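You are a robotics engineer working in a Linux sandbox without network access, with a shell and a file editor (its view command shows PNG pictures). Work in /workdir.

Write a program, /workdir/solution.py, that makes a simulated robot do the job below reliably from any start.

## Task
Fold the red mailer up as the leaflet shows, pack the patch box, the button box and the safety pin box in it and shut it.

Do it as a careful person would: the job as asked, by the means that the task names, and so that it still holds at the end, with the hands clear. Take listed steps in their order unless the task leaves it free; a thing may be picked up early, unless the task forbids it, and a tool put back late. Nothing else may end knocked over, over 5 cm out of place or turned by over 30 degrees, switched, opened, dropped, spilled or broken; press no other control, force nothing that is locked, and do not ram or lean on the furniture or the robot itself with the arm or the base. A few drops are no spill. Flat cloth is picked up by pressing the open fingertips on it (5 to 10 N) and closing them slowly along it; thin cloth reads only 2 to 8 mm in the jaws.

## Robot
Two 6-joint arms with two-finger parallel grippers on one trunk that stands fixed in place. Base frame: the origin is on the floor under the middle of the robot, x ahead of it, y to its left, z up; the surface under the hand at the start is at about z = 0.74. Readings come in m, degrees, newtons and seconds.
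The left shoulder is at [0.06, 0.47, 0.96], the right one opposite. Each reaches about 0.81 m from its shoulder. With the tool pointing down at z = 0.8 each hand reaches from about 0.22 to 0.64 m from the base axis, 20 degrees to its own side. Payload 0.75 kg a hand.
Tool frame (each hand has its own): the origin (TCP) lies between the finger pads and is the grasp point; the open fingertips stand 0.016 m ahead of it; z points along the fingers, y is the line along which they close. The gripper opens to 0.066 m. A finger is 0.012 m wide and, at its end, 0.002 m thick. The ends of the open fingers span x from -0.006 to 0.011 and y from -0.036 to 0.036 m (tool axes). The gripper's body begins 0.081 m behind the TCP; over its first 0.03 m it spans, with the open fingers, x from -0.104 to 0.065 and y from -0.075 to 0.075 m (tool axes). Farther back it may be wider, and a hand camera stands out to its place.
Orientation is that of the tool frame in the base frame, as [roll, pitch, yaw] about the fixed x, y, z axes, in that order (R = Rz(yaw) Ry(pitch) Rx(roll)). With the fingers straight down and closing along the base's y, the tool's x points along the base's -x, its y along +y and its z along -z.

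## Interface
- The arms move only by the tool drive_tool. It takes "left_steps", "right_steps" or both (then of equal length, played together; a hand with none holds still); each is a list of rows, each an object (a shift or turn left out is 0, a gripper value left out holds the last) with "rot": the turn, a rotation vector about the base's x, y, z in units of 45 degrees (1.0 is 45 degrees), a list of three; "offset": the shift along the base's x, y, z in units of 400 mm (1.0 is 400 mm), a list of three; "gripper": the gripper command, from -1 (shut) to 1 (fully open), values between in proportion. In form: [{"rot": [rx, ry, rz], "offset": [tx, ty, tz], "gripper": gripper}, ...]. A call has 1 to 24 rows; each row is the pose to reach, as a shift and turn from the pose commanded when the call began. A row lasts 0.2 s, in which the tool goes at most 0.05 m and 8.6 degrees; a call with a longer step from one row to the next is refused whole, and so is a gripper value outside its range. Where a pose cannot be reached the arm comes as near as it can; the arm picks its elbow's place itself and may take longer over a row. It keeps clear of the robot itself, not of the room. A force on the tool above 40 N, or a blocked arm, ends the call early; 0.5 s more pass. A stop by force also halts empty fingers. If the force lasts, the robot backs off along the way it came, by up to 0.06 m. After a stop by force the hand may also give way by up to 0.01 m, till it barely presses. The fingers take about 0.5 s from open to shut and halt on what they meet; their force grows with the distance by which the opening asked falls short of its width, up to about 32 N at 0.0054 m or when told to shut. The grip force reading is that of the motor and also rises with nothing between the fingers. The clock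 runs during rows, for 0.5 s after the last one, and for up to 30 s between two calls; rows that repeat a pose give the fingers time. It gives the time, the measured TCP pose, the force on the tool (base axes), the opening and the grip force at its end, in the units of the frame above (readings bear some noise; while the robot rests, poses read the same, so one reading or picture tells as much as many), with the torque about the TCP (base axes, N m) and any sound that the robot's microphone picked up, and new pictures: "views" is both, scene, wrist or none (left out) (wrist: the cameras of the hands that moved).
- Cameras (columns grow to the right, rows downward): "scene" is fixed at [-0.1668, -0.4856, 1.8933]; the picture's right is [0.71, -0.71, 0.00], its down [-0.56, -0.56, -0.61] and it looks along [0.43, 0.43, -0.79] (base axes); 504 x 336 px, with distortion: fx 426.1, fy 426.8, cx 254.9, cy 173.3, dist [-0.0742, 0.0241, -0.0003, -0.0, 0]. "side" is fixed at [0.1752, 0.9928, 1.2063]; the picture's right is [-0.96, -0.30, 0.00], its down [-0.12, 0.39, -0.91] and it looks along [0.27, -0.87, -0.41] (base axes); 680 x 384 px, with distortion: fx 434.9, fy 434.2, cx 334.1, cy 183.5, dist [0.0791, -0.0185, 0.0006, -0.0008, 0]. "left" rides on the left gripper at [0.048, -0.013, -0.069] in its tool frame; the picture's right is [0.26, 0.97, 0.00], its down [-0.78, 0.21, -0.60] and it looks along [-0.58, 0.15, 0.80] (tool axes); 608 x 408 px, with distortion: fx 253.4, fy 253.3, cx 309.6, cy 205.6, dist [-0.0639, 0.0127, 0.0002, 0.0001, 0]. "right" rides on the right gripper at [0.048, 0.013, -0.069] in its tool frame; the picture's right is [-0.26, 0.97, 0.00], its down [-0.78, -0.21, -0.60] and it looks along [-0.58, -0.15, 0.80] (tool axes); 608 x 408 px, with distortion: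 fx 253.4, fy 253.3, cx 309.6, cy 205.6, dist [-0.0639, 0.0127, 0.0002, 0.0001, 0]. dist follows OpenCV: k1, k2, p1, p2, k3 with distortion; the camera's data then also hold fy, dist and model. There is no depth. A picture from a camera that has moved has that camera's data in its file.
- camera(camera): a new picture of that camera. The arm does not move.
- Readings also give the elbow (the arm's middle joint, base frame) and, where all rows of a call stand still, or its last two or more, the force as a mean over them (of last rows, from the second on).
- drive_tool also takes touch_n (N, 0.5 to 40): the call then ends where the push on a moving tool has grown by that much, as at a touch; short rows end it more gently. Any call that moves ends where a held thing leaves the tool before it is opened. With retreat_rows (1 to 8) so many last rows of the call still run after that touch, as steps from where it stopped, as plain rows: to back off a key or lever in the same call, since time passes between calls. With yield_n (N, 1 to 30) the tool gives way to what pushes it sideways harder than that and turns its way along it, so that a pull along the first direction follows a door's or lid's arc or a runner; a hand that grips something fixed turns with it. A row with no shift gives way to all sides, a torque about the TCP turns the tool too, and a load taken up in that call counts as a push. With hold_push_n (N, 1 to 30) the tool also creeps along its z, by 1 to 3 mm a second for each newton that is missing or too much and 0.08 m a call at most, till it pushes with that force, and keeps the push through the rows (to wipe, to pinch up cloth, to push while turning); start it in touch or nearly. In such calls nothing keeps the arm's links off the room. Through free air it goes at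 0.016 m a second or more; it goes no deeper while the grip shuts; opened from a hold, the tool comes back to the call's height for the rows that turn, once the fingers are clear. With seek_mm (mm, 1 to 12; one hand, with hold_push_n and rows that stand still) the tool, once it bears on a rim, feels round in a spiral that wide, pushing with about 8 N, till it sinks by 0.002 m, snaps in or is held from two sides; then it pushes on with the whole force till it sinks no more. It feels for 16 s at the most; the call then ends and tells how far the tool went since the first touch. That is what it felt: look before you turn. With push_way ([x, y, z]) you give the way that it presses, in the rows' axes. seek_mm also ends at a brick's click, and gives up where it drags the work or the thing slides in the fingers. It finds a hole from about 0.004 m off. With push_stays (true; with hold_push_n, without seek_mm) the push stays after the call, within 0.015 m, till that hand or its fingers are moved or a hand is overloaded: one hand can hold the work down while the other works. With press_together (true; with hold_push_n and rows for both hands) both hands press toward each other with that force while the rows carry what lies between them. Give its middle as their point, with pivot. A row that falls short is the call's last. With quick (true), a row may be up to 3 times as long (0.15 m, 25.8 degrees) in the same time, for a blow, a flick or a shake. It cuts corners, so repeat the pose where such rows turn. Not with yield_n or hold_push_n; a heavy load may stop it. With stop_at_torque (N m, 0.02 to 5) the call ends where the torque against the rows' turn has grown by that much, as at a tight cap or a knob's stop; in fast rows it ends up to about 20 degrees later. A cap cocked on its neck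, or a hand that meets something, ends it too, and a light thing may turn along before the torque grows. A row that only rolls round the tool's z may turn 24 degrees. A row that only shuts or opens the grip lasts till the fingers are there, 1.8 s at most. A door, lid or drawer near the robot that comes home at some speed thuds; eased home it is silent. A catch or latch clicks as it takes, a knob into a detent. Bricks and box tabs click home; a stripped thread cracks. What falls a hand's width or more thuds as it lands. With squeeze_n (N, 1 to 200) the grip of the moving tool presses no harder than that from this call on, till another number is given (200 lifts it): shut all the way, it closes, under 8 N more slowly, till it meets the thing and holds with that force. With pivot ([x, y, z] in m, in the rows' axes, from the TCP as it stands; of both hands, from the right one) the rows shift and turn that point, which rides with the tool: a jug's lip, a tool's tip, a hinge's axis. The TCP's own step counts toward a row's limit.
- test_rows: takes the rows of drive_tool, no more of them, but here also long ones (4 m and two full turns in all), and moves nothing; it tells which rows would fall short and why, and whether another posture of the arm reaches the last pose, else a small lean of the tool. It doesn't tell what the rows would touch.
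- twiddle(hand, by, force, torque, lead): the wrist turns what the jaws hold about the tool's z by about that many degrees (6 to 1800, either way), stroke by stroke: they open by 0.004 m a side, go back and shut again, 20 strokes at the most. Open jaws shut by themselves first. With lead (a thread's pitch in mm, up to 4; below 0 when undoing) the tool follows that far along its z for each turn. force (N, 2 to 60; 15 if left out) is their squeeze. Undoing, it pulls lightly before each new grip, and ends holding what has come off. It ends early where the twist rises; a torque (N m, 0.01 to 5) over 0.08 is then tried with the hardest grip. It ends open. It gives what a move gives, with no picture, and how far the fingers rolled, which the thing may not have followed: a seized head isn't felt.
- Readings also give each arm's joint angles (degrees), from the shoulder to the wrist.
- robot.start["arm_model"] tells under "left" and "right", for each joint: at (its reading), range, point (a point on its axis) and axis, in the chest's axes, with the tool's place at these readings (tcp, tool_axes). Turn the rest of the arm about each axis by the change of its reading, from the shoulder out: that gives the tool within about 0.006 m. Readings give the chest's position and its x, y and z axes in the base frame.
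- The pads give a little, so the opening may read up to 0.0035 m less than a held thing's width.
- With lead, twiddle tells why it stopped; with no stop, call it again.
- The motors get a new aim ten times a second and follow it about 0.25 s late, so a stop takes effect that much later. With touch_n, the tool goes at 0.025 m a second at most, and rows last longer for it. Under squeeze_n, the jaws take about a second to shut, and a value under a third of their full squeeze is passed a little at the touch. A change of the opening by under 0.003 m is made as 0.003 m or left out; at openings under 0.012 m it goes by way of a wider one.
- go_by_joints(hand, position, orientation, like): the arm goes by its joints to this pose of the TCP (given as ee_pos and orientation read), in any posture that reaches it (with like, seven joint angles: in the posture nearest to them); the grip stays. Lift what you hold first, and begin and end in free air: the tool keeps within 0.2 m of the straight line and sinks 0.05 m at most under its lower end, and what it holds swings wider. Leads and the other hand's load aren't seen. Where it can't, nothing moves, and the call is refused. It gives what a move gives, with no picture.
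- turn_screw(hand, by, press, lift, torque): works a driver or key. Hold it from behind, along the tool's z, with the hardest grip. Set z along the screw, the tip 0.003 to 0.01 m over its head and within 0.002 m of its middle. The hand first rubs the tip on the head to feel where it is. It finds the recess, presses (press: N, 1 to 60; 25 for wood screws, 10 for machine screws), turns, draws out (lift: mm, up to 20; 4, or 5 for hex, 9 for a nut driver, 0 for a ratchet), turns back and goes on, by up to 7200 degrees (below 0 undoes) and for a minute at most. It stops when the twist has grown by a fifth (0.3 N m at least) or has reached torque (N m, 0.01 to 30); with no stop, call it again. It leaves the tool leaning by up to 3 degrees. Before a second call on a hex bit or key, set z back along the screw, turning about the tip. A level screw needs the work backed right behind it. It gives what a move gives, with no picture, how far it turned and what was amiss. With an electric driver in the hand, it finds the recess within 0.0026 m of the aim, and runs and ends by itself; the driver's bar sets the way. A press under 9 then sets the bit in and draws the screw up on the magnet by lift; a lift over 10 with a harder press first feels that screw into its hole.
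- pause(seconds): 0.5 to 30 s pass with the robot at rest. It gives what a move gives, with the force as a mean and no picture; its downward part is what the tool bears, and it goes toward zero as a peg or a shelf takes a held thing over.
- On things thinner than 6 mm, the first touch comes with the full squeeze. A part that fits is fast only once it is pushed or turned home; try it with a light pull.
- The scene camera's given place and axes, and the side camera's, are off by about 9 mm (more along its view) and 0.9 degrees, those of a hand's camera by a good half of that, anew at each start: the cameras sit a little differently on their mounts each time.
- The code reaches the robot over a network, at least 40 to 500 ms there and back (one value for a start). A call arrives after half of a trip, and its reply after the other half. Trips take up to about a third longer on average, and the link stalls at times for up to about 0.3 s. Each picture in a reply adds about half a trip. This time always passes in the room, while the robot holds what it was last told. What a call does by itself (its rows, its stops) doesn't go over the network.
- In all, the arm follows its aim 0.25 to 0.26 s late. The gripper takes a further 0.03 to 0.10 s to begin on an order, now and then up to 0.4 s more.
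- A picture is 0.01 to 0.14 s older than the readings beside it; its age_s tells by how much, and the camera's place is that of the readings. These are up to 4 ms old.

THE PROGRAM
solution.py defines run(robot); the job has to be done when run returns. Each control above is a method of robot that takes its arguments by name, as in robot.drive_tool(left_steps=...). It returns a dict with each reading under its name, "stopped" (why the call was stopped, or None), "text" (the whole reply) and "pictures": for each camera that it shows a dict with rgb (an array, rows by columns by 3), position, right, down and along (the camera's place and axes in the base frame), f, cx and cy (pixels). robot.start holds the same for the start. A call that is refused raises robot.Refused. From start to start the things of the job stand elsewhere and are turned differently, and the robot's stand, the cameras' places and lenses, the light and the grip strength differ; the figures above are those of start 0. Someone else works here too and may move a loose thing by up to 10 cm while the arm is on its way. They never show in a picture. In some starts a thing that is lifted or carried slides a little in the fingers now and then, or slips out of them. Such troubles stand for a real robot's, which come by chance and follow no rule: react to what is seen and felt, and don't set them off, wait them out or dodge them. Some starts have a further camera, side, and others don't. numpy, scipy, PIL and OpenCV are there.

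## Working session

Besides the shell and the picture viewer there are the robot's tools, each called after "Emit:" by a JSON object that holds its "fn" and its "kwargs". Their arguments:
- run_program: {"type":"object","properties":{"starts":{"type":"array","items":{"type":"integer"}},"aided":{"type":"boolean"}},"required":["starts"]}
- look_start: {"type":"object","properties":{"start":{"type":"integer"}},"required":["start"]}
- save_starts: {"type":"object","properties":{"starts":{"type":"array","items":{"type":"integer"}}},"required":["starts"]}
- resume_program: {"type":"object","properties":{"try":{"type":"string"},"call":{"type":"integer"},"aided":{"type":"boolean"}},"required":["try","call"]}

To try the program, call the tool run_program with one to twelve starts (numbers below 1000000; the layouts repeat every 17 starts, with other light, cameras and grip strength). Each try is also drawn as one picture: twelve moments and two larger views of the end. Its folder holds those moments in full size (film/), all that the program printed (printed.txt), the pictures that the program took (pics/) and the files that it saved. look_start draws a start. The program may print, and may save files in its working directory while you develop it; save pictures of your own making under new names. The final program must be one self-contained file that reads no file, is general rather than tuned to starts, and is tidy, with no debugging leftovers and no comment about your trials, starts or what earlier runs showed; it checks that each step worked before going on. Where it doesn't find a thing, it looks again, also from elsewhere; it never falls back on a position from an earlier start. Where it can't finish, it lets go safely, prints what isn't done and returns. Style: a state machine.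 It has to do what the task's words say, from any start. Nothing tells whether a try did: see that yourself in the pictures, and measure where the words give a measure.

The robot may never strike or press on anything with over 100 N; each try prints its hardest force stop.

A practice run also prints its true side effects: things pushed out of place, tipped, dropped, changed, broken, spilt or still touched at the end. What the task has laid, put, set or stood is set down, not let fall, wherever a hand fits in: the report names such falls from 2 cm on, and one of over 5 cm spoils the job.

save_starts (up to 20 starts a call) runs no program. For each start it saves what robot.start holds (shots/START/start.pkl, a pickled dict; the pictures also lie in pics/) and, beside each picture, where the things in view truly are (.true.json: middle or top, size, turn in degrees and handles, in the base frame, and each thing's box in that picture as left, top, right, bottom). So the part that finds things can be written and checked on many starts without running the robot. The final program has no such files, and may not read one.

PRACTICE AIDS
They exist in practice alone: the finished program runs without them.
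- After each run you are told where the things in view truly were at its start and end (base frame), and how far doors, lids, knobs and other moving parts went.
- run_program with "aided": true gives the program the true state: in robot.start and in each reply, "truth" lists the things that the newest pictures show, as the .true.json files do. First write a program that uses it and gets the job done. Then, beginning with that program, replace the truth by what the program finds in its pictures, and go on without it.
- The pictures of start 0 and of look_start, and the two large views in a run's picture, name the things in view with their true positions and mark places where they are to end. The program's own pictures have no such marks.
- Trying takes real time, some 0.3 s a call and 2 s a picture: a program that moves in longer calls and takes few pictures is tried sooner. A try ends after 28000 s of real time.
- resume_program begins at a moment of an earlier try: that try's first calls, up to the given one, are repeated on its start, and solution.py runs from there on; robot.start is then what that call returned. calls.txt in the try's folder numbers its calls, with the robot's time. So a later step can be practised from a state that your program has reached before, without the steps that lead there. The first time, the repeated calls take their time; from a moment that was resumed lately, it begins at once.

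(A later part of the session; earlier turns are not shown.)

```bash
cd /workdir; cat src/a_geometry.py src/c_arm.py
```

```text
"""Folds a roll-end mailer, packs three small boxes into it and shuts it.

Lengths are in metres and angles in degrees, except in the mailer's own frame, which is in
millimetres: X from the front wall toward the lid, Y to the left, Z up from the table.
"""
import math

import cv2
import numpy as np
from scipy.optimize import least_squares
from scipy.spatial.transform import Rotation

A = np.array
EX, EY, EZ = np.eye(3)
TABLE = 0.74
CARD = 0.003


class Trouble(Exception):
    """A step did not work and cannot be put right."""


def unit(v):
    v = A(v, float)
    return v / np.linalg.norm(v)


def rotm(v):
    return cv2.Rodrigues(A(v, float))[0]


def rotv(R):
    return Rotation.from_matrix(R).as_rotvec()


def rot(axis, deg):
    return rotm(unit(axis) * math.radians(deg))


def rz(deg):
    return rot(EZ, deg)


def cosd(a):
    return math.cos(math.radians(a))


def sind(a):
    return math.sin(math.radians(a))


def turn_between(R0, R1):
    return math.degrees(np.linalg.norm(rotv(R1 @ R0.T)))


def aim(azimuth, tilt, roll=0):
    """Axes of a hand whose fingers lean by tilt from straight down toward azimuth.

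    With no roll the fingers lie side by side and the hand's camera is beneath them; a roll of 90
    puts one finger under the other and the camera on the left."""
    return rz(azimuth) @ rot(EY, -tilt) @ np.diag([-1.0, 1.0, -1.0]) @ rz(roll)


def arc(cx, cy, r, a0, a1):
    return [(cx + r * cosd(a), cy + r * sind(a)) for a in np.linspace(a0, a1, 5)]


def make_panels():
    """name: (parent, point on the crease, its axis, outline), all as the blank lies flat."""
    panels = {}

    def add(name, parent, pivot, axis, outline):
        poly = A(outline, float) / 1000
        if cv2.contourArea(poly.astype('float32'), True) < 0:
            poly = poly[::-1]
        panels[name] = (parent, A([*pivot, 1.5]) / 1000, A(axis, float), poly)

    add('base', None, (0, 0), EZ, [(-59, -98.3), (59, -98.3), (59, 98.3), (-59, 98.3)])
    add('front', 'base', (-59, 0), EY,
        [(-59, -95), (-59, 95), (-132, 95)] + arc(-132, 0, 10, 90, -90) + [(-132, -95)])
    add('back', 'base', (59, 0), -EY, [(59, -95), (59, 95), (132.2, 95), (132.2, -95)])
    add('lid', 'back', (132.2, 0), -EY, [(132.2, -87.2), (132.2, 87.2), (247, 87.2), (247, -87.2)])
    add('tuck', 'lid', (247, 0), -EY,
        [(247, -82.3), (247, 82.3)] + arc(294.7, 64.3, 18, 90, 0) + arc(294.7, -64.3, 18, 0, -90))
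    ear = [(62, 95), (130, 95), (127.5, 125), (114, 149.8), (62, 149.8)]
    wing = [(134, 87.2), (239.5, 87.2), (217, 151), (183, 151), (170, 142), (159.7, 133),
            (147.7, 119.4), (138.3, 104)]
    for side, s in (('l', 1), ('r', -1)):
        for name, parent, y, k, outline in (
                ('fe', 'front', 95, -1, ear), ('be', 'back', 95, 1, ear), ('w', 'lid', 87.2, 1, wing),
                ('o', 'base', 98.3, 1, [(-60.2, 98.3), (60.2, 98.3), (60.2, 171.3), (-60.2, 171.3)]),
                ('t', side + 'o', 171.3, 1, [(-57, 171.3), (57, 171.3), (57, 178.2), (-57, 178.2)]),
                ('i', side + 't', 178.2, 1, [(-56, 178.2), (56, 178.2), (53.2, 248.5), (-53.2, 248.5)])):
            add(side + name, parent, (0, s * y), s * EX, [(k * u, s * v) for u, v in outline])
    return panels


PANELS = make_panels()


def panel_frames(angles):
    """name: (R, t), which take a panel from the flat blank to its place at these crease angles."""
    frames = {}
    for name, (parent, pivot, axis, _) in PANELS.items():
        if parent is None:
            frames[name] = (np.eye(3), np.zeros(3))
        else:
            R = rot(axis, angles.get(name, 0.0))
            Rp, tp = frames[parent]
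            frames[name] = (Rp @ R, tp + Rp @ (pivot - R @ pivot))
    return frames


class Place:
    """Where the mailer's base lies on the table."""

    def __init__(self, x, y, yaw):
        self.x, self.y, self.yaw = x, y, yaw
        self.R, self.t = rz(yaw), A([x, y, TABLE])

    def at(self, *mm):
        return self.t + self.R @ np.ravel(mm) / 1000

    def local(self, p):
        return (A(p) - self.t) @ self.R * 1000


PLAY = A([0.19, 0.47, 0.42, 0.2, 0.21, 0.22])
PLAY_PER_LOAD = A([0, 0.09, 0, 0, 0, 0])
SAG_PER_LOAD = A([0, 0.205, 0.09, 0.68, 0.38, 0])
GIVE = A([0.44, 0.2, 0.2, 0.7, 0.42, 2.0])
TIP_IN_TOOL = A([0.0045, 0, 0.016])
UPPER_ARM, FOREARM, HAND = A([0.05955, 0, 0.3]), 0.3, 0.1997
OPEN = 0.066


class Arm:
    """One arm: its kinematics, the corrections found for them, its readings and its last command.

    The tip frame has the tool's axes and lies midway between the very ends of the fingers."""

    def __init__(self, side, start):
        self.side, self.sign = side, -1 if side == 'left' else 1
        model = start['arm_model'][side]
        self.shoulder = A(model['point'][1]) + A(start['chest position']).round(3)
        self.limits = np.delete(A(model['range']), 2, 0)
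        self.offsets, self.shift = np.zeros(6), np.zeros(3)
        self.read(start)
        view = View(start['pictures'][side])
        p, R = self.forward(self.q)
        self.lens_R, self.lens_t = R.T @ view.R, R.T @ (view.t - p)
        self.lens_given = self.lens_R, self.lens_t
        self.tip_R, self.tip_t = self.lens_R.T, self.lens_R.T @ (TIP_IN_TOOL - self.lens_t)
        self.grip, self.push = OPEN, np.zeros(3)
        self.command, self.aim, self.way, self.trim = (p, R), self.q.copy(), np.zeros(6), np.zeros(6)
        self.goal = self.tip()
        self.sights = []

    def chain(self, q):
        R1 = rz(self.sign * q[0])
        R2 = R1 @ rot(EY, q[1])
        R3 = R2 @ rot(EY, q[2])
        R4 = R3 @ rz(self.sign * q[3])
        R = R4 @ rot(EY, q[4]) @ rz(self.sign * q[5])
        elbow = self.shoulder + R2 @ UPPER_ARM
        wrist = elbow + R3[:, 2] * FOREARM
        axes = A([self.sign * EZ, R1[:, 1], R1[:, 1], self.sign * R3[:, 2], R4[:, 1], self.sign * R[:, 2]])
        return A([self.shoulder, self.shoulder, elbow, wrist, wrist, wrist]), axes, wrist + R[:, 2] * HAND, R

    def forward(self, q):
        return self.chain(q)[2:]

    def jacobian(self, q):
        points, axes, p, _ = self.chain(q)
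        return np.vstack([np.cross(axes, p - points).T, axes.T]) * math.radians(1)

    def inverse(self, p, R, like=None):
        """Joint angles for a pose of the tool: with the wrist bent down, or nearest to the angles `like`."""
        w = p - R[:, 2] * HAND - self.shoulder
        a, b, d = np.linalg.norm(UPPER_ARM), FOREARM, np.linalg.norm(w)
        if d > a + b:
            return None
        azimuth = math.degrees(math.atan2(w[1], w[0]))
        upper = math.degrees(math.acos(w[2] / d) - math.acos((a * a + d * d - b * b) / (2 * a * d)))
        bend = 180 - math.degrees(math.acos((a * a + b * b - d * d) / (2 * a * b)))
        kink = math.degrees(math.atan2(UPPER_ARM[0], UPPER_ARM[2]))
        M = (rz(azimuth) @ rot(EY, upper + bend)).T @ R
        wrist = np.degrees([math.atan2(M[1, 2], M[0, 2]), math.acos(np.clip(M[2, 2], -1, 1)),
                            math.atan2(M[2, 1], -M[2, 0])])
        q = A([self.sign * azimuth, upper - kink, bend + kink,
               self.sign * wrist[0], wrist[1], self.sign * wrist[2]])
        if like is None:
            return q
        ways = [like + (v - like + 180) % 360 - 180 for v in (q, q * [1, 1, 1, 1, -1, 1] + [0, 0, 0, 180, 0, 180])]
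        return min(ways, key=lambda v: abs(v - like).sum())

    def read(self, reply):
        """Takes in a reply; the joint angles are sharpened by the finer reading of the tool's pose."""
        q = np.delete(A(reply[self.side + '_joint angles'], float), 2)
        seen = Rotation.from_euler('xyz', reply[self.side + '_orientation'], degrees=True).as_matrix()
        p, R = self.forward(q)
        weight = np.repeat([1 / 1e-4, 1 / 7e-4], 3)
        J = self.jacobian(q) * weight[:, None]
        miss = np.append(A(reply[self.side + '_ee_pos']) - p, rotv(seen @ R.T)) * weight
        self.q = q + np.linalg.solve(J.T @ J + np.eye(6) / 0.04 ** 2, J.T @ miss)
        self.width = reply[self.side + '_width']
        self.force = A(reply[self.side + '_contact_force'])

    def camera(self, q=None):
        p, R = self.forward((self.q if q is None else q) + self.offsets)
        return p + self.shift + R @ self.lens_t, R @ self.lens_R

    def tip(self, q=None):
        p, R = self.camera(q)
        return p + R @ self.tip_t, R @ self.tip_R

    def solve(self, p, R, like=None):
        """The joint readings at which the tip frame truly has this pose, or None."""
        tool = R @ self.tip_R.T @ self.lens_R.T
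        q = self.inverse(p - R @ self.tip_R.T @ self.tip_t - tool @ self.lens_t - self.shift, tool, like)
        if q is None:
            return None
        q = q - self.offsets
        return q if np.all(q > self.limits[:, 0] + 2) and np.all(q < self.limits[:, 1] - 1.5) else None

    def loads(self, q):
        """The torques that the arm's own weight puts on its joints."""
        points, axes, p, R = self.chain(q)
        shoulder, elbow, wrist = points[1:4]
        masses = ((0.8, shoulder + (elbow - shoulder) * 0.7), (0.32, elbow + (wrist - elbow) * 0.35),
                  (0.42, elbow + (wrist - elbow) * 0.85), (0.115, wrist + R[:, 2] * 0.045),
                  (0.6, p + R @ A([-0.02, 0, -0.1])))
        return A([sum(axes[j] @ np.cross(c - points[j], -9.81 * m * EZ) for m, c in masses[max(j - 1, 0):])
                  for j in range(6)])

    def give(self, q, push):
        """How far the soft joints must be commanded beyond q for the fingertips to push with this force."""
        points, axes, p, R = self.chain(q)
        return GIVE * (np.cross(axes, p + R @ TIP_IN_TOOL - points) @ push)

    def lead(self, q):
        """The tool pose to command so that the joints, which sag and trail by their friction, come to q."""
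        change = q - self.aim
        moves = abs(change) > 0.04
        self.trim = np.where(moves & (change * self.way < 0), 0, self.trim)
        self.way = np.where(moves, np.sign(change), self.way)
        self.aim = np.where(moves, q, self.aim)
        load = self.loads(q)
        return self.forward(q + (PLAY + PLAY_PER_LOAD * abs(load)) * self.way - SAG_PER_LOAD * load + self.trim)

    def correct(self):
        """Has the next command take out what the joints of a hand in free air are still short of."""
        q = self.solve(*self.goal, self.aim)
        miss = q - self.q
        off = abs(miss) > 0.07
        self.trim = np.where(off, np.where(miss * self.way > 0, self.trim + miss, 0), self.trim)
        self.way, self.aim = np.where(off, np.sign(miss), self.way), q

    def restart(self):
        """After a call that ended early the command lies where the tool has got to."""
        self.command, self.aim = self.forward(self.q), self.q.copy()
        self.way, self.trim, self.push, self.goal = np.zeros(6), np.zeros(6), np.zeros(3), self.tip()

    def find_fingers(self, view):
        fit = fit_pose(view, self.tip_R, self.tip_t, lambda eye: finger_edges(self.width), finger_on_light,
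                       (40, 25, 12, 6, 3), (0.005, 0.01))
        if fit and fit['hits'] > 55:
            self.tip_R, self.tip_t = fit['R'], fit['t']
            self.goal = self.tip()
            return True
        return False


def calibrate(arms, places):
    """Fits joint offsets, camera mounts and the blank's places to all sights of the flat blank."""
    slack = np.concatenate([[0.7, 0.7, 0.8, 2.0, 2.0, 4.0], [0.002] * 3, [0.005] * 3, [0.01] * 3])

    def apply(x):
        for arm, v in zip(arms, x[:15 * len(arms)].reshape(-1, 15) * slack):
            arm.offsets, arm.shift = v[:6], v[6:9]
            arm.lens_t, arm.lens_R = arm.lens_given[1] + v[9:12], rotm(v[12:]) @ arm.lens_given[0]
        return [Place(p.x + v[0] / 100, p.y + v[1] / 100, p.yaw + v[2])
                for p, v in zip(places, x[15 * len(arms):].reshape(-1, 3))]

    def misses(x):
        moved, out = apply(x), [x[:15 * len(arms)], x[15 * len(arms):] / 10]
        for arm in arms:
            for q, index, fit, root in arm.sights:
                t, R = arm.camera(q)
                dR = R.T @ moved[index].R @ fit['R'].T
                out.append(root @ np.append(R.T @ (moved[index].t - t) - dR @ fit['t'], rotv(dR)))
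        return np.concatenate(out)

    best = least_squares(misses, np.zeros(15 * len(arms) + 3 * len(places)), loss='soft_l1', f_scale=2,
                         max_nfev=12, diff_step=None)
    places = apply(best.x)
    for arm in arms:
        arm.goal = arm.tip(arm.aim)
    return places


def sight(arm, view, place, index):
    """Notes how the camera of this arm sees the flat blank, for the calibration."""
    fit = fit_blank(view, place)
    if fit:
        spread = np.linalg.inv(fit['info']) * 0.8 ** 2 + np.diag([3e-4 ** 2] * 3 + [1e-3 ** 2] * 3)
        arm.sights.append((arm.q.copy(), index, fit, np.linalg.cholesky(np.linalg.inv(spread)).T))
    return fit


class Rig:
    """Both arms, moved along paths of their true fingertips."""

    def __init__(self, robot):
        self.robot = robot
        self.left, self.right = Arm('left', robot.start), Arm('right', robot.start)
        self.arms = (self.left, self.right)
        self.heard = []

    def take(self, reply):
        for arm in self.arms:
            arm.read(reply)
        self.heard += [line for line in reply['text'].split('\n') if 'sound' in line or 'heard' in line]
        return reply

    def look(self, arm):
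        view = View(self.robot.camera(camera=arm.side)['pictures'][arm.side])
        view.t, view.R = arm.camera()
        return view

    def move(self, paths, step=0.025, turn=6.0, **options):
        """paths: for each arm the same number of waypoints (point, axes, opening, push); None keeps a value.

        Tells whether the move ran to its end."""
        rows = {arm: [] for arm in paths}
        last = {arm: (*arm.goal, arm.grip, arm.push) for arm in paths}
        legs = list(zip(*paths.values()))
        for leg, points in enumerate(legs, 1):
            ends = {arm: [old if new is None else new for new, old in zip((*point, np.zeros(3)), last[arm])]
                    for arm, point in zip(paths, points)}
            count = math.ceil(max(max(1, np.linalg.norm(p - last[arm][0]) / step, turn_between(last[arm][1], R) / turn,
                                      np.linalg.norm(push - last[arm][3]) / 6)
                                  for arm, (p, R, _, push) in ends.items()) - 1e-3)
            shares = np.arange(1, count + 1) / count
            if leg == len(legs):
                shares = np.append(shares[:-1], 1 - A([0.45, 0.15, 0]) / count)
            for arm, (p, R, grip, push) in ends.items():
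                p0, R0, grip0, push0 = last[arm]
                for s in shares:
                    pose = p0 + (p - p0) * s, rotm(rotv(R @ R0.T) * s) @ R0
                    q = arm.solve(*pose, rows[arm][-1][1] if rows[arm] else arm.aim)
                    if q is None:
                        raise Trouble(f'the {arm.side} hand cannot reach {pose[0].round(3)}')
                    rows[arm].append((pose, q, grip0 + (grip - grip0) * s, push0 + (push - push0) * s))
            last = ends
        total = len(next(iter(rows.values())))
        size = math.ceil(total / math.ceil(total / 24))
        for first in range(0, total, size):
            steps = {}
            for arm in paths:
                p0, R0 = arm.command
                steps[arm.side + '_steps'] = []
                for arm.goal, q, arm.grip, arm.push in rows[arm][first:first + size]:
                    arm.command = p, R = self.within_row(arm.command, arm.lead(q + arm.give(q, arm.push)))
                    steps[arm.side + '_steps'].append(dict(
                        offset=((p - p0) / 0.4).tolist(), rot=(rotv(R @ R0.T) / math.radians(45)).tolist(),
                        gripper=float(np.clip(2 * arm.grip / OPEN - 1, -1, 1))))
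            reply = self.take(self.robot.drive_tool(**steps, **options))
            if reply['stopped'] or 'short by' in reply['text']:
                for arm in paths:
                    arm.restart()
                return False
        return True

    @staticmethod
    def within_row(old, new):
        share = min(1, 0.049 / (np.linalg.norm(new[0] - old[0]) + 1e-9),
                    8.5 / (turn_between(old[1], new[1]) + 1e-9))
        return old[0] + (new[0] - old[0]) * share, rotm(rotv(new[1] @ old[1].T) * share) @ old[1]

    def jump(self, arm, p, R, like=None):
        """Goes by the joints through free air; afterwards the commanded pose is known exactly."""
        q = arm.solve(p, R, like)
        if q is None:
            raise Trouble(f'the {arm.side} hand cannot reach {p.round(3)}')
        arm.aim, arm.trim = arm.q.copy(), np.zeros(6)
        arm.command = tool, axes = arm.lead(q)
        self.take(self.robot.go_by_joints(
            hand=arm.side, position=tool.tolist(), like=np.insert(q, 2, 0).tolist(),
            orientation=Rotation.from_matrix(axes).as_euler('xyz', degrees=True).tolist()))
        arm.goal, arm.push = (p, R), np.zeros(3)

    def go(self, arm, p=None, R=None, grip=None, push=np.zeros(3), **options):
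        return self.move({arm: [(p, R, grip, push)]}, **options)

    def settle(self, *arms, within=0.001):
        """Takes out what is left of the error of hands that hang in free air."""
        for _ in range(3):
            off = [arm for arm in arms if np.linalg.norm(arm.tip()[0] - arm.goal[0]) > within
                   or turn_between(arm.tip()[1], arm.goal[1]) > 1.2]
            if not off:
                return
            for arm in off:
                arm.correct()
            self.move({arm: [(None, None, None)] for arm in off})
```

```bash
cd /workdir; cat src/b_vision.py lab.py chk.py probe.py mock.py exp_cal.py mk.sh dry.sh; cat t1.py
```

```text
class View:
    """A picture with its lens and the place of its camera."""

    def __init__(self, picture):
        self.rgb = picture['rgb'].astype('float32')
        f = picture['f']
        self.K = A([[f, 0, picture['cx']], [0, picture.get('fy', f), picture['cy']], [0, 0, 1]])
        self.dist = A(picture.get('dist', [0] * 5), float)
        u, _, v = np.linalg.svd(np.column_stack([picture[k] for k in ('right', 'down', 'along')]))
        self.R, self.t = u @ v, A(picture['position'], float)

    def pixel(self, Q):
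        """Pixels of points that are given in the camera's frame."""
        z = np.maximum(Q[..., 2], 1e-3)
        x, y = Q[..., 0] / z, Q[..., 1] / z
        k1, k2, p1, p2, k3 = self.dist
        r2 = np.minimum(x * x + y * y, 2.5)
        g = 1 + r2 * (k1 + r2 * (k2 + r2 * k3))
        u = x * g + 2 * p1 * x * y + p2 * (r2 + 2 * x * x)
        v = y * g + p1 * (r2 + 2 * y * y) + 2 * p2 * x * y
        return np.stack([self.K[0, 0] * u + self.K[0, 2], self.K[1, 1] * v + self.K[1, 2]], -1)

    def project(self, P):
        return self.pixel((P - self.t) @ self.R)

    def inside(self, uv, margin=4):
        h, w = self.rgb.shape[:2]
        return ((uv[..., 0] > margin) & (uv[..., 0] < w - 1 - margin)
                & (uv[..., 1] > margin) & (uv[..., 1] < h - 1 - margin))

    def sample(self, uv):
        uv = uv.astype('float32')
        return cv2.remap(self.rgb, uv[..., 0], uv[..., 1], cv2.INTER_LINEAR)

    def normals(self, Q, along, outward):
        """Unit normals in the picture of edges that run along `along` through the points Q."""
        uv = self.pixel(Q)
        d = self.pixel(Q + along * 1e-4) - uv
        n = np.column_stack([d[:, 1], -d[:, 0]]) / (np.linalg.norm(d, axis=1, keepdims=True) + 1e-12)
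        return uv, n * np.where(np.sum((self.pixel(Q + outward * 1e-4) - uv) * n, 1) < 0, -1, 1)[:, None]

    def gradients(self, Q, n):
        """How far the pixels move along n when the points Q move by a metre along each axis."""
        uv = self.pixel(Q)
        return np.stack([np.sum((self.pixel(Q + e * 1e-5) - uv) * n, 1) / 1e-5 for e in np.eye(3)], 1)


def redness(c):
    return (c[..., 0] - c[..., 1]) / (c[..., 0] + c[..., 1] + 6)


def is_table(c):
    return (redness(c) < -0.02) & (c[..., 1] > 30) & (c[..., 1] > 0.97 * c[..., 2])


def card_on_table(c):
    """Rates each step of the profiles c as a change from card to table."""
    red, table = redness(c), is_table(c)
    ok = (red[:, :-14] > 0.17) & (red[:, 2:-12] > 0.17) & table[:, 12:-2] & table[:, 14:]
    return np.where(ok, red[:, 5:-9] - red[:, 9:-5], -9), c[..., 0] - c[..., 1]


def finger_on_light(c):
    """Rates each step of the profiles c as a change from a dark finger to something lighter."""
    v = c.max(2)
    dark, light = np.maximum(v[:, :-14], v[:, 2:-12]), np.minimum(v[:, 12:-2], v[:, 14:])
    ok = (dark < 70) & (light > 1.6 * dark + 12)
    return np.where(ok, (v[:, 9:-5] - v[:, 5:-9]) / (light + 5) - 0.1, -9), -v


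def find_edges(view, uv, n, reach, rate):
    """Looks along the normals n for the edge that `rate` describes; gives its pixels and which are found."""
    steps = np.arange(-reach - 4, reach + 4.01, 0.5)
    score, level = rate(view.sample(uv[:, None] + n[:, None] * steps[None, :, None]))
    score = score - 0.003 * abs(steps[7:-7])
    rows, k = np.arange(len(uv)), score.argmax(1)
    window = level[rows[:, None], k[:, None] + np.arange(15)]
    high, low = window[:, :3].mean(1, keepdims=True), window[:, -3:].mean(1, keepdims=True)
    share = np.clip((window - low) / np.maximum(high - low, 1), -0.2, 1.2)
    found = uv + n * (steps[k + 7] + (share.sum(1) - 7.5) * 0.5)[:, None]
    return found, (score[rows, k] > 0) & view.inside(found)


def fit_pose(view, R, t, edges, rate, reaches, slack):
    """Fits the pose (R, t) of a rigid thing in the camera's frame to its edges in the picture."""
    R0, t0 = R, t
    for reach in reaches:
        P, along, outward = edges(-R.T @ t)
        Q = P @ R.T + t
        uv, n = view.normals(Q, along @ R.T, outward @ R.T)
        found, good = find_edges(view, uv, n, reach, rate)
        good &= (Q[:, 2] > 0.02) & view.inside(uv)
        if good.sum() < 15:
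            return None
        P, n, found = P[good], n[good], found[good]
        for _ in range(6):
            Q = P @ R.T + t
            miss = np.sum((found - view.pixel(Q)) * n, 1)
            G = view.gradients(Q, n)
            J = np.hstack([G, np.cross(Q, G)])
            scale = max(0.5, min(reach / 2, 1.5 * np.median(abs(miss))))
            weight = 1 / (1 + (miss / scale) ** 2)
            info = J.T @ (J * weight[:, None])
            gone = np.append(t - R @ R0.T @ t0, rotv(R @ R0.T))
            prior = (2 * scale / np.repeat(slack, 3)) ** 2
            x = np.linalg.solve(info + np.diag(prior), J.T @ (weight * miss) - prior * gone)
            R, t = rotm(x[3:]) @ R, rotm(x[3:]) @ t + x[:3]
    return dict(R=R, t=t, info=info, hits=int((abs(miss) < 1).sum()), found=len(miss))


def make_rim():
    """Points on the outline of the flat blank and their outward normals."""
    shapes = [(p[3] * 1e4).astype('float32') for p in PANELS.values()]
    points, normals = [], []
    for name, (_, _, _, poly) in PANELS.items():
        for a, b in zip(poly, np.roll(poly, -1, 0)):
            length, d = np.linalg.norm(b - a), unit(b - a)
            out, count = A([d[1], -d[0]]), int(length / 0.004) - 1
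            for s in np.linspace(0.004, length - 0.004, count) if count > 1 else [length / 2]:
                p = a + d * s
                covered = any(cv2.pointPolygonTest(shape, tuple((p + out * e) * 1e4), False) >= 0
                              for shape in shapes for e in (0.002, 0.007))
                tab = name in ('li', 'ri') and abs(out[1]) > 0.9 and 0.016 < abs(p[0]) < 0.046
                if not covered and not tab:
                    points.append([*p, 0])
                    normals.append([*out, 0])
    return A(points), A(normals)


RIM, RIM_NORMALS = make_rim()


def blank_edges(eye):
    facing = np.sum((eye - RIM) * RIM_NORMALS, 1) > 0
    return RIM + np.where(facing, CARD / 2, CARD)[:, None] * EZ, np.cross(EZ, RIM_NORMALS), RIM_NORMALS


def fit_blank(view, place):
    """The pose of the flat blank in the camera's frame, if enough of its outline is seen."""
    fit = fit_pose(view, view.R.T @ place.R, view.R.T @ (place.t - view.t), blank_edges, card_on_table,
                   (40, 25, 14, 8, 4, 3), (0.04, 0.15))
    return fit if fit and fit['hits'] > 70 and fit['hits'] > 0.85 * fit['found'] else None


def finger_edges(width):
    """The edges of both fingertips that the hand's camera sees, in the frame of the tips."""
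    points, along, outward = [], [], []
    for s in (1, -1):
        mirror = A([1, s, 1])
        for start, d, steps in (([4.86, 2.29, 0], [0.205, 0.415, -1], np.linspace(3, 25, 12)),
                                ([-4.86, 0, 0], [-0.357, 0.097, -1], np.linspace(3, 25, 12)),
                                ([-4.86, 0, 0], [1, 0, 0], np.linspace(1.5, 8.2, 10))):
            for k in steps:
                p = A(start) + A(d) * k
                points.append((p / 1000 + EY * width / 2) * mirror)
                along.append(A(d) * mirror)
                outward.append(unit(p - [0, 2, -8]) * mirror)
    return A(points), A(along), A(outward)


"dev harness: logging robot proxy, truth, checkpoints"
import pickle, contextlib, glob, time, traceback, numpy as np
np.set_printoptions(precision=1,suppress=True,linewidth=170)
DRY=False
class Proxy:
    def __init__(s,robot,n0=0):
        s._r=robot; s.start=robot.start; s.Refused=robot.Refused; s.n=n0; s.log=[]; s.T={}; s.note('start',{},robot.start)
    def note(s,name,kw,r):
        if r.get('truth'): s.T={t['name'].replace('red mailer ',''):t for t in r['truth']}
        s.log.append(dict(n=s.n,name=name,kw=kw,r={k:v for k,v in r.items() if k!='pictures'}))
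        if r.get('stopped'): print('   [%d] stopped:'%s.n,r['stopped'][:140])
        for l in r.get('text','').split('\n'):
            if 'short by' in l or 'sound' in l or 'heard' in l: print('   [%d]'%s.n,l[:200])
    def __getattr__(s,name):
        if name.startswith('_'): raise AttributeError(name)
        def f(**kw):
            s.n+=1; r=getattr(s._r,name)(**kw); s.note(name,kw,r); return r
        return f
    def angles(s,tag=''):
        m=s.T.get('red mailer',{})
        print('[%d]'%s.n,tag,m.get('centre'),m.get('yaw',-90)+90,m.get('tilt'),{short(k):v['now'] for k,v in s.T.items() if abs(v.get('now',0))>0.9})
def short(k):
    k=k.replace(' wall','').replace('lid wing','wing'); w=k.split()
    return k if len(w)==1 else ''.join(x[0] for x in w)
def save(job,name):
    rig=getattr(job,'rig',job); r=rig.robot; rig.robot=None
    import copy
    pickle.dump((r.n,freeze(job)),open(f'ck_{name}.pkl','wb')); rig.robot=r; print('CHECKPOINT',name,'call',r.n)
def freeze(o,memo=None):
    memo={} if memo is None else memo
    if id(o) in memo: return memo[id(o)]
    if isinstance(o,dict): return {k:freeze(v,memo) for k,v in o.items()}
    if isinstance(o,(list,tuple)): return type(o)(freeze(v,memo) for v in o)
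    if hasattr(o,'__dict__') and not callable(o):
        d=memo[id(o)]={'__cls':type(o).__name__}; d.update({k:freeze(v,memo) for k,v in o.__dict__.items()}); return d
    return o
def thaw(o,G,memo=None):
    memo={} if memo is None else memo
    if id(o) in memo: return memo[id(o)]
    if isinstance(o,dict):
        if '__cls' in o:
            x=memo[id(o)]=object.__new__(G[o['__cls']]); x.__dict__.update({k:thaw(v,G,memo) for k,v in o.items() if k!='__cls'}); return x
        return {k:thaw(v,G,memo) for k,v in o.items()}
    if isinstance(o,(list,tuple)): return type(o)(thaw(v,G,memo) for v in o)
    return o
def load(run,name,P,G):
    n,o=pickle.load(open(glob.glob(f'/workdir/runs/{run}/ck_{name}.pkl')[0],'rb')); job=thaw(o,G); rig=getattr(job,'rig',job); rig.robot=P
    for a in rig.arms:
        if not hasattr(a,'push'): a.push=np.zeros(3)
    if P is not None: P.n=n
    return job
def main(robot,body):
    with open('out.txt','w',buffering=1) as f, contextlib.redirect_stdout(f):
        P=Proxy(robot); t=time.time()
        try: body(P)
        except Exception: traceback.print_exc(file=f)
        finally: pickle.dump(P.log,open('log.pkl','wb')); print('real time %.0f s'%(time.time()-t))
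"offline clearance checks"
import numpy as np, cv2, core
from core import *
from scipy.spatial import cKDTree
def boxpts(x0,x1,y0,y1,d0,d1,n=6.):
    g=[np.linspace(a,b,max(2,int(abs(b-a)/n)+1)) for a,b in ((x0,x1),(y0,y1),(-d1,-d0))]
    P=np.stack(np.meshgrid(*g,indexing='ij'),-1); m=np.zeros(P.shape[:3],bool); m[[0,-1]]=m[:,[0,-1]]=m[:,:,[0,-1]]=True; return P[m]
def hand(w,side):
    w*=1000; parts={}
    for s,nm in ((1,'f+'),(-1,'f-')):
        parts[nm]=np.vstack([boxpts(-4.9-.357*d,4.9+.205*d,s*(w/2+.097*d),s*(w/2+2.3+.415*d),d,d,4.) for d in np.arange(0,98,3.)])
    parts['rail']=boxpts(-32,32,-77,77,97,127); parts['motor']=boxpts(-30,30,-30,30,135,235)
    parts['d405']=boxpts(-104,-30,-22,22,97,150); c=-13 if side=='left' else 13; parts['cam']=boxpts(32,65,c-15,c+15,85,115)
    return {k:v/1000 for k,v in parts.items()}
def cloud(arm,q,w):
    p,R=arm.tip(q); parts={k:v@R.T+p for k,v in hand(w,arm.side).items()}
    pts=arm.chain(q)[0]; e,wr=pts[2],pts[3]; d=unit(wr-e); u=unit(np.cross(d,EZ)); v=np.cross(d,u)
    parts['arm']=A([e+(wr-e)*t+.035*(u*np.cos(a)+v*np.sin(a)) for t in np.linspace(0,1,25) for a in np.arange(12)*np.pi/6]); return parts
def panel_dist(P,place,angles):
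    F=panel_frames(angles); Q=(P-place.t)@place.R; out={}
    for k,(R,t) in F.items():
        U=(Q-t)@R; poly=PANELS[k][3]
        if k=='front': poly=A([(-132,-95),(-59,-95),(-59,95),(-132,95)])/1000
        n=np.roll(poly,-1,0)-poly; n=np.column_stack([n[:,1],-n[:,0]]); n/=np.linalg.norm(n,axis=1,keepdims=True)+1e-12
        e=(U[:,:2]@n.T-np.sum(n*poly,1)).max(1); out[k]=np.hypot(np.maximum(e,0),np.maximum(abs(U[:,2]-.0015)-.0015,0)).min()*1000
    return out
def state(arms,qs,ws,place=None,angles=None):
    C=[cloud(a,q,w) for a,q,w in zip(arms,qs,ws)]; out={}
    for a,c in zip(arms,C):
        h=a.side[0].upper()
        for k,P in c.items():
            if k[0]!='f': out[f'{h}.{k}-table']=(P[:,2].min()-TABLE)*1000
            out[f'{h}.{k}-stand']=np.hypot(np.maximum(P[:,0]-.19,0),np.maximum(P[:,2]-.833,0)).min()*1000
            lf=A([np.maximum(.60+np.maximum(P[:,2]-.74,0)*.45-P[:,0],0),np.maximum(P[:,1]-.16,0),np.maximum(P[:,2]-1.03,0)]); out[f'{h}.{k}-leaflet']=np.linalg.norm(lf,axis=0).min()*1000
            if place is not None and (P[:,2].min()<1.02):
                for n,d in panel_dist(P,place,angles).items(): out[f'{h}.{k}:{n}']=d
    out['hands']=cKDTree(np.vstack(list(C[0].values()))).query(np.vstack(list(C[1].values())))[0].min()*1000
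    return out
def draw(arms,qs,ws,place,angles,size=420):
    "three views in the mailer frame"
    C=[(np.vstack(list(cloud(a,q,w).values()))-place.t)@place.R for a,q,w in zip(arms,qs,ws)]; ims=[]
    for M in (A([[0,-1,0],[-1,0,0]]),A([[0,-1,0],[0,0,-1]]),A([[1,0,0],[0,0,-1]])):
        im=np.full((size,size,3),255,'uint8'); c=A([.5,.5 if M[1,0] else .85])*size; px=lambda P:np.round(P@M.T*size/.6+c).astype('int32')
        for P,col in zip(C,((200,120,0),(0,150,0))):
            for u in px(P): cv2.circle(im,tuple(map(int,u)),0,col,-1)
        for k,(R,t) in panel_frames(angles).items():
            poly=PANELS[k][3]; cv2.polylines(im,[px(np.column_stack([poly,np.full(len(poly),.0015)])@R.T+t)],True,(0,0,220),1)
        ims.append(im)
    return np.hstack(ims)
"offline pose probing"
import core,chk,lab,numpy as np,pickle
from core import *
exec(open('/workdir/exp_job.py').read())
S=pickle.load(open('/workdir/shots/0/start.pkl','rb')); L,R=Arm('left',S),Arm('right',S)
class _J: pass
J=_J(); J.place=Place(.415,.14,35); J.pose=lambda *a,**k:Job.pose(J,*a,**k)
def probe(arm,pose,angles={},like=None,other=None,tag='',thr=12):
    p,Rm,g=pose[:3]; q=arm.solve(p,Rm,like)
    if q is None:
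        q=arm.inverse(p-Rm[:,2]*.016,Rm,like); print(tag,'unreachable',q); return None
    o=R if arm is L else L; qo,go=(o.q,OPEN) if other is None else other
    qs,ws=([q,qo],[g,go]) if arm is L else ([qo,q],[go,g])
    st=chk.state([L,R],qs,ws,J.place,angles)
    print(tag,q.round(),' '.join(f'{k}={v:.0f}' for k,v in st.items() if (k[0]==arm.side[0].upper() and v<(thr if '.f' not in k else 2)) or (k=='hands' and v<40))); return q
"kinematic stand-in for offline path checks (no physics, no pictures); prints tight spots per call"
import pickle, numpy as np, core, lib0, chk, cv2
from scipy.spatial.transform import Rotation as Ro
class Mock:
    class Refused(Exception): pass
    job=None; quiet=False; shots=[]
    def __init__(s,start=0,rig=None):
        s.start=pickle.load(open(f'/workdir/shots/{start}/start.pkl','rb')); s.start['truth']=list(lib0.truth(start).values())
        s.a={h:core.Arm(h,s.start) for h in ('left','right')}; s.state={k:v for k,v in s.start.items() if k not in('arm_model',)}; s.g={'left':1,'right':1}; s.time=0; s.said=None
        if rig:
            for a in rig.arms: s.a[a.side].command=a.command; s.a[a.side].q=a.q.copy(); s.g[a.side]=a.grip/.033-1
            s.update()
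    def update(s):
        for h,a in s.a.items():
            p,R=a.forward(a.q); s.state.update({h+'_ee_pos':p.tolist(),h+'_orientation':Ro.from_matrix(R).as_euler('xyz',degrees=True).tolist(),h+'_joint angles':np.insert(a.q,2,0).tolist(),h+'_width':(s.g[h]+1)*.033})
    def now(s): return [a.q.copy() for a in s.a.values()],[(g+1)*.033 for g in s.g.values()]
    def check(s,trace,tag):
        j=Mock.job
        if j is None or Mock.quiet: return
        worst={}
        for qs,ws in trace[::-1][::3]:
            for k,v in chk.state(j.rig.arms,qs,ws,j.place,j.angles).items(): worst[k]=min(v,worst.get(k,1e9))
        out=[f'{k}={v:.0f}' for k,v in worst.items() if (v<(1.5 if '.f' in k else 8) if ':' in k else v<(25 if k=='hands' else 12))]
        for i,h in enumerate('LR'):
            Q=np.array([t[0][i] for t in trace])
            if np.ptp(Q,axis=0).max()>.5:
                if Q[:,1].max()>64: out.append(f'{h}.q2={Q[:,1].max():.0f}')
                if abs(Q[:,4]).min()<15: out.append(f'{h}.q6={abs(Q[:,4]).min():.0f}')
                if abs(Q[:,5]).max()>160: out.append(f'{h}.q7={abs(Q[:,5]).max():.0f}')
                if abs(Q[:,3]).max()>120: out.append(f'{h}.q5={abs(Q[:,3]).max():.0f}')
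        if out and out!=s.said: print('      ~',tag,' '.join(out))
        s.said=out
    def snap(s):
        j=Mock.job; Mock.shots.append(chk.draw(j.rig.arms,*s.now(),j.place,j.angles)); S=Mock.shots+[Mock.shots[0]*0]*(len(Mock.shots)%1); cv2.imwrite('/workdir/v/a.png',np.vstack(S))
    def drive_tool(s,**kw):
        c0={h:a.command for h,a in s.a.items()}; trace=[s.now()]; n=len(kw.get('left_steps') or kw.get('right_steps')); s.time+=n*.2+.8
        for i in range(n):
            for h,a in s.a.items():
                if not kw.get(h+'_steps'): continue
                p0,R0=c0[h]; row=kw[h+'_steps'][i]
                a.command=(p0+np.array(row['offset'])*.4,core.rotm(np.array(row['rot'])*np.pi/4)@R0); q=a.inverse(*a.command,a.q); s.g[h]=row['gripper']
                if q is None or np.any(q<a.limits[:,0]) or np.any(q>a.limits[:,1]): print('MOCK: out of reach',h,q); continue
                if abs(q-a.q).max()>25: print('MOCK: jump',h,a.q,q)
                G=a.loads(q); q=q+core.SAG_PER_LOAD*G; pl=core.PLAY+core.PLAY_PER_LOAD*abs(G); a.q=np.clip(a.q,q-pl,q+pl)
            trace.append(s.now())
        s.check(trace,'drive'); s.update(); return dict(s.state)
    def go_by_joints(s,hand,position,orientation,like=None):
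        a=s.a[hand]; a.command=(np.array(position),Ro.from_euler('xyz',orientation,degrees=True).as_matrix()); q=a.inverse(*a.command,np.delete(np.array(like),2)); q0=a.q; trace=[]; s.time+=3
        G=a.loads(q); q=q+core.SAG_PER_LOAD*G; pl=core.PLAY+core.PLAY_PER_LOAD*abs(G); q=np.clip(q0,q-pl,q+pl)
        for t in np.linspace(0,1,31): a.q=q0+(q-q0)*t; trace.append(s.now())
        s.check(trace,'jump'); s.update(); return dict(s.state)
    def camera(s,camera): return dict(s.state)
    def pause(s,seconds): return dict(s.state)
def truth_place(P):
    m=P.T['red mailer']; return Place(m['centre'][0],m['centre'][1],m['yaw']+90)
def err(arm):
    p,R=arm.tip(); return np.append((p-arm.goal[0])*1000,np.degrees(rotv(R@arm.goal[1].T)))
#!/bin/bash
# usage: mk.sh < body(P) ; src/*.py + experiment body -> solution.py
cd /workdir; cat src/*.py > core.py
{ cat core.py; echo "
import sys; sys.path.insert(0,'/workdir')
import lab
def run(robot): lab.main(robot,body)"; cat; } > solution.py
python3 -c "import solution"
#!/bin/bash
# dry.sh [start] : runs solution.body on the kinematic mock
cd /workdir; python3 - <<F
import solution,mock,lab
lab.save=lambda *a:None; lab.DRY=True
P=lab.Proxy(mock.Mock(${1:-0})); solution.Rig.look=lambda s,a:None
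old=lab.load
def load(run,name,P_,G):
    j=old(run,name,P_,G); P._r=mock.Mock(0,getattr(j,'rig',j)); mock.Mock.job=j if hasattr(j,'rig') else None; return j
lab.load=load
solution.body(P); print('sim time %.0f'%P._r.time)
F
from probe import *
J.place=Place(.35,.01,0)
def at(a,g=0,up=0,s=1,ro=1): return carried(J,'lfe',J.pose((-115-up,s*133,1.5),0,90,90*s*ro,g),front=88,lfe=a)
qr=R.solve(*J.pose((-15,-95,3),0,0,180)[:2])
for ro in (1,-1):
  q=None
  for a in (-11,15,40,65,90,115,135,156):
    r=probe(L,at(a,ro=ro),dict(back=84,lid=7,front=88,lfe=a),q,other=(qr,OPEN),tag=str(a)); q=q if r is None else r
```

```bash
cd /workdir; cat runs/034_start0/out.txt | tail -40; cat runs/007_start0/solution.py | tail -60
```

```text
[213]  at [ 5. -1.  2.] yaw -1 tilt 0 front=87 back=84 lid=7 lfe=-11 rfe=-11 rbe=-12 tuck=0.7 rw=1.3
[218] grabbed [-1.1  0.9 -2.9] at [-2. -0.  4.] yaw +0 tilt 2 front=87 back=84 lid=7 lfe=-11 lbe=-12 rfe=-11 tuck=0.7 lw=-2.3
[219] [-2.4  4.8  0.4] at [-3. -1.  3.] yaw +1 tilt 2 front=88 back=83 lid=7 lfe=-11 lbe=-12 rfe=-11 tuck=0.7 lw=-2.3
[221] moved at [-3. -2.  1.] yaw +1 tilt 0 front=87 back=83 lid=7 lfe=-11 lbe=-12 rfe=-11 tuck=0.7 lw=-2.3 rw=1.3
[  16.     7.2  141.7   79.5   48.7 -138.8] [  53.4   15.6   97.6   -2.9   66.7 -129.2]
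hold [-17.4 -75.7   2.2] [ 1.9  0.4 22.5]
CHECKPOINT F call 227
[229]    behind [-88.1 132.1  14.2] [-1.3  2.2  2.7] at [-0. -0.  1.] yaw +0 tilt 0 front=87 back=83 lfe=-11 rfe=-11 rbe=-12
[231]    swept [-21.8 100.3  16.4] [-2.4  3.3  1.3] at [-0. -0.  1.] yaw +0 tilt 0 front=87 back=83 lfe=89 lbe=-12 rfe=-11 rbe=-12
[233]    folded [-39.7  64.4  15.7] [-1.4  2.4  2.7] at [-0. -0.  1.] yaw +0 tilt 0 front=78 back=83 lfe=152 lbe=-12 rfe=-11 rbe=-12
[236]    free [-25.4 170.5  54.3] [ 2.8 -1.  -3. ] at [-0. -0.  1.] yaw +0 tilt 0 front=78 back=83 lfe=90 lbe=-12 rfe=-11 rbe=-12
[237]  at [-0. -0.  1.] yaw +0 tilt 0 front=78 back=83 lfe=90 lbe=-12 rfe=-11 rbe=-12
[240]    behind [ 87.7 132.9  14.8] [-3.1  1.6  1.6] at [-0. -0.  2.] yaw +0 tilt 0 front=78 back=83 lbe=-10 rfe=-11 rbe=-12 lw=-2.3
[242]    swept [ 22.9 100.2  16.8] [ 2.5 -0.5 -2.7] at [-0. -0.  2.] yaw +0 tilt 0 front=78 lfe=90 lbe=89 rfe=-11 rbe=-12 lw=-2.3
[244]    folded [39.7 63.1 16.4] [-2.7  1.6  1.8] at [-0. -0.  2.] yaw +0 tilt 0 front=78 back=75 lfe=90 lbe=148 rfe=-11 rbe=-12 lw=-2.3
[247]    free [ 23.4 169.8  54.4] [ 1.6 -1.2 -4. ] at [-0. -0.  2.] yaw +0 tilt 0 front=78 lfe=90 lbe=88 rfe=-11 rbe=-12 lw=-2.3
[248]  at [-0. -0.  2.] yaw +0 tilt 0 front=78 lfe=90 lbe=88 rfe=-11 rbe=-12 lw=-2.3
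[249]  at [-0. -0.  2.] yaw +0 tilt 0 front=78 lfe=90 lbe=88 rfe=-11 rbe=-12 lw=-2.3
CHECKPOINT G call 249
real time 105 s
            if reply['stopped'] or 'short by' in reply['text']:
                for arm in paths:
                    arm.restart()
                return False
        return True

    @staticmethod
    def within_row(old, new):
        share = min(1, 0.049 / (np.linalg.norm(new[0] - old[0]) + 1e-9),
                    8.5 / (turn_between(old[1], new[1]) + 1e-9))
        return old[0] + (new[0] - old[0]) * share, rotm(rotv(new[1] @ old[1].T) * share) @ old[1]

    def go(self, arm, p=None, R=None, grip=None, **options):
        return self.move({arm: [(p, R, grip)]}, **options)

    def settle(self, *arms, within=0.001):
        """Takes out what is left of the error of hands that hang in free air."""
        for _ in range(3):
            off = [arm for arm in arms if np.linalg.norm(arm.tip()[0] - arm.goal[0]) > within
                   or turn_between(arm.tip()[1], arm.goal[1]) > 1.2]
            if not off:
                return
            for arm in off:
                arm.learn()
            self.move({arm: [(None, None, None)] for arm in off})



import sys; sys.path.insert(0,'/workdir')
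import lab
def run(robot): lab.main(robot,body)
def truth_place(P):
    m=P.T['red mailer']; return Place(m['centre'][0],m['centre'][1],m['yaw']+90)
def aim_camera(arm,eye,target,roll):
    "tip pose that puts the camera near eye, with target in the upper middle of the picture"
    d=unit(target-eye); az=math.degrees(math.atan2(d[1],d[0])); tilt=math.degrees(math.acos(-d[2]))
    R=lean(az,tilt,roll)@rot(EY,12)
    return eye+R@A([-.045,0,.085]),R
def err(arm):
    p,R=arm.tip(); return np.append((p-arm.goal[0])*1000,np.degrees(rotv(R@arm.goal[1].T)))
def body(P):
    rig=Rig(P); L,Rr=rig.arms; pl=truth_place(P)
    for a in rig.arms: print(a.find_fingers(View(P.start['pictures'][a.side])))
    rng=np.random.default_rng(0)
    for arm in rig.arms:
        if arm is Rr: rig.go(L,A([.33,.42,1.0]),lean(0,0,0))
        k=0
        while k<8:
            c=pl.at(30,0 if arm is L else -100,0)
            eye=c+A([rng.uniform(-.12,.05),rng.uniform(-.15,.12) if arm is L else rng.uniform(-.3,-.05),rng.uniform(.2,.33)])
            p,R=aim_camera(arm,eye,c,rng.uniform(-60,60)+(-20 if arm is L else 50)); q=arm.solve(p,R)
            if q is None or q[4]<25 or abs(q[5])>120 or q[1]>62: continue
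            k+=1; rig.go(arm,p,R); e0=err(arm); rig.settle(arm); f=sight(arm,rig.look(arm),pl,0); print(e0,err(arm),f and f['hits'])
    t=time.time(); pl2,=calibrate(rig.arms,[pl]); print(time.time()-t,pl2.x,pl2.y,pl2.yaw,pl.x,pl.y,pl.yaw)
    for a in rig.arms:
        print(a.offsets,a.shift*1000,(a.lens_t-a.lens_given[1])*1000)
        for q,i,f,root in a.sights:
            t,R=a.camera(q); Rc=pl2.R@f['R'].T; tc=pl2.t-Rc@f['t']; print('  ',(tc+Rc@a.tip_t-a.tip(q)[0])*1000,np.degrees(rotv(Rc@R.T)))
    rig.place=pl2; lab.save(rig,'cal') if P.n>20 and 'Mock' not in str(P._r) else 0
import time
```

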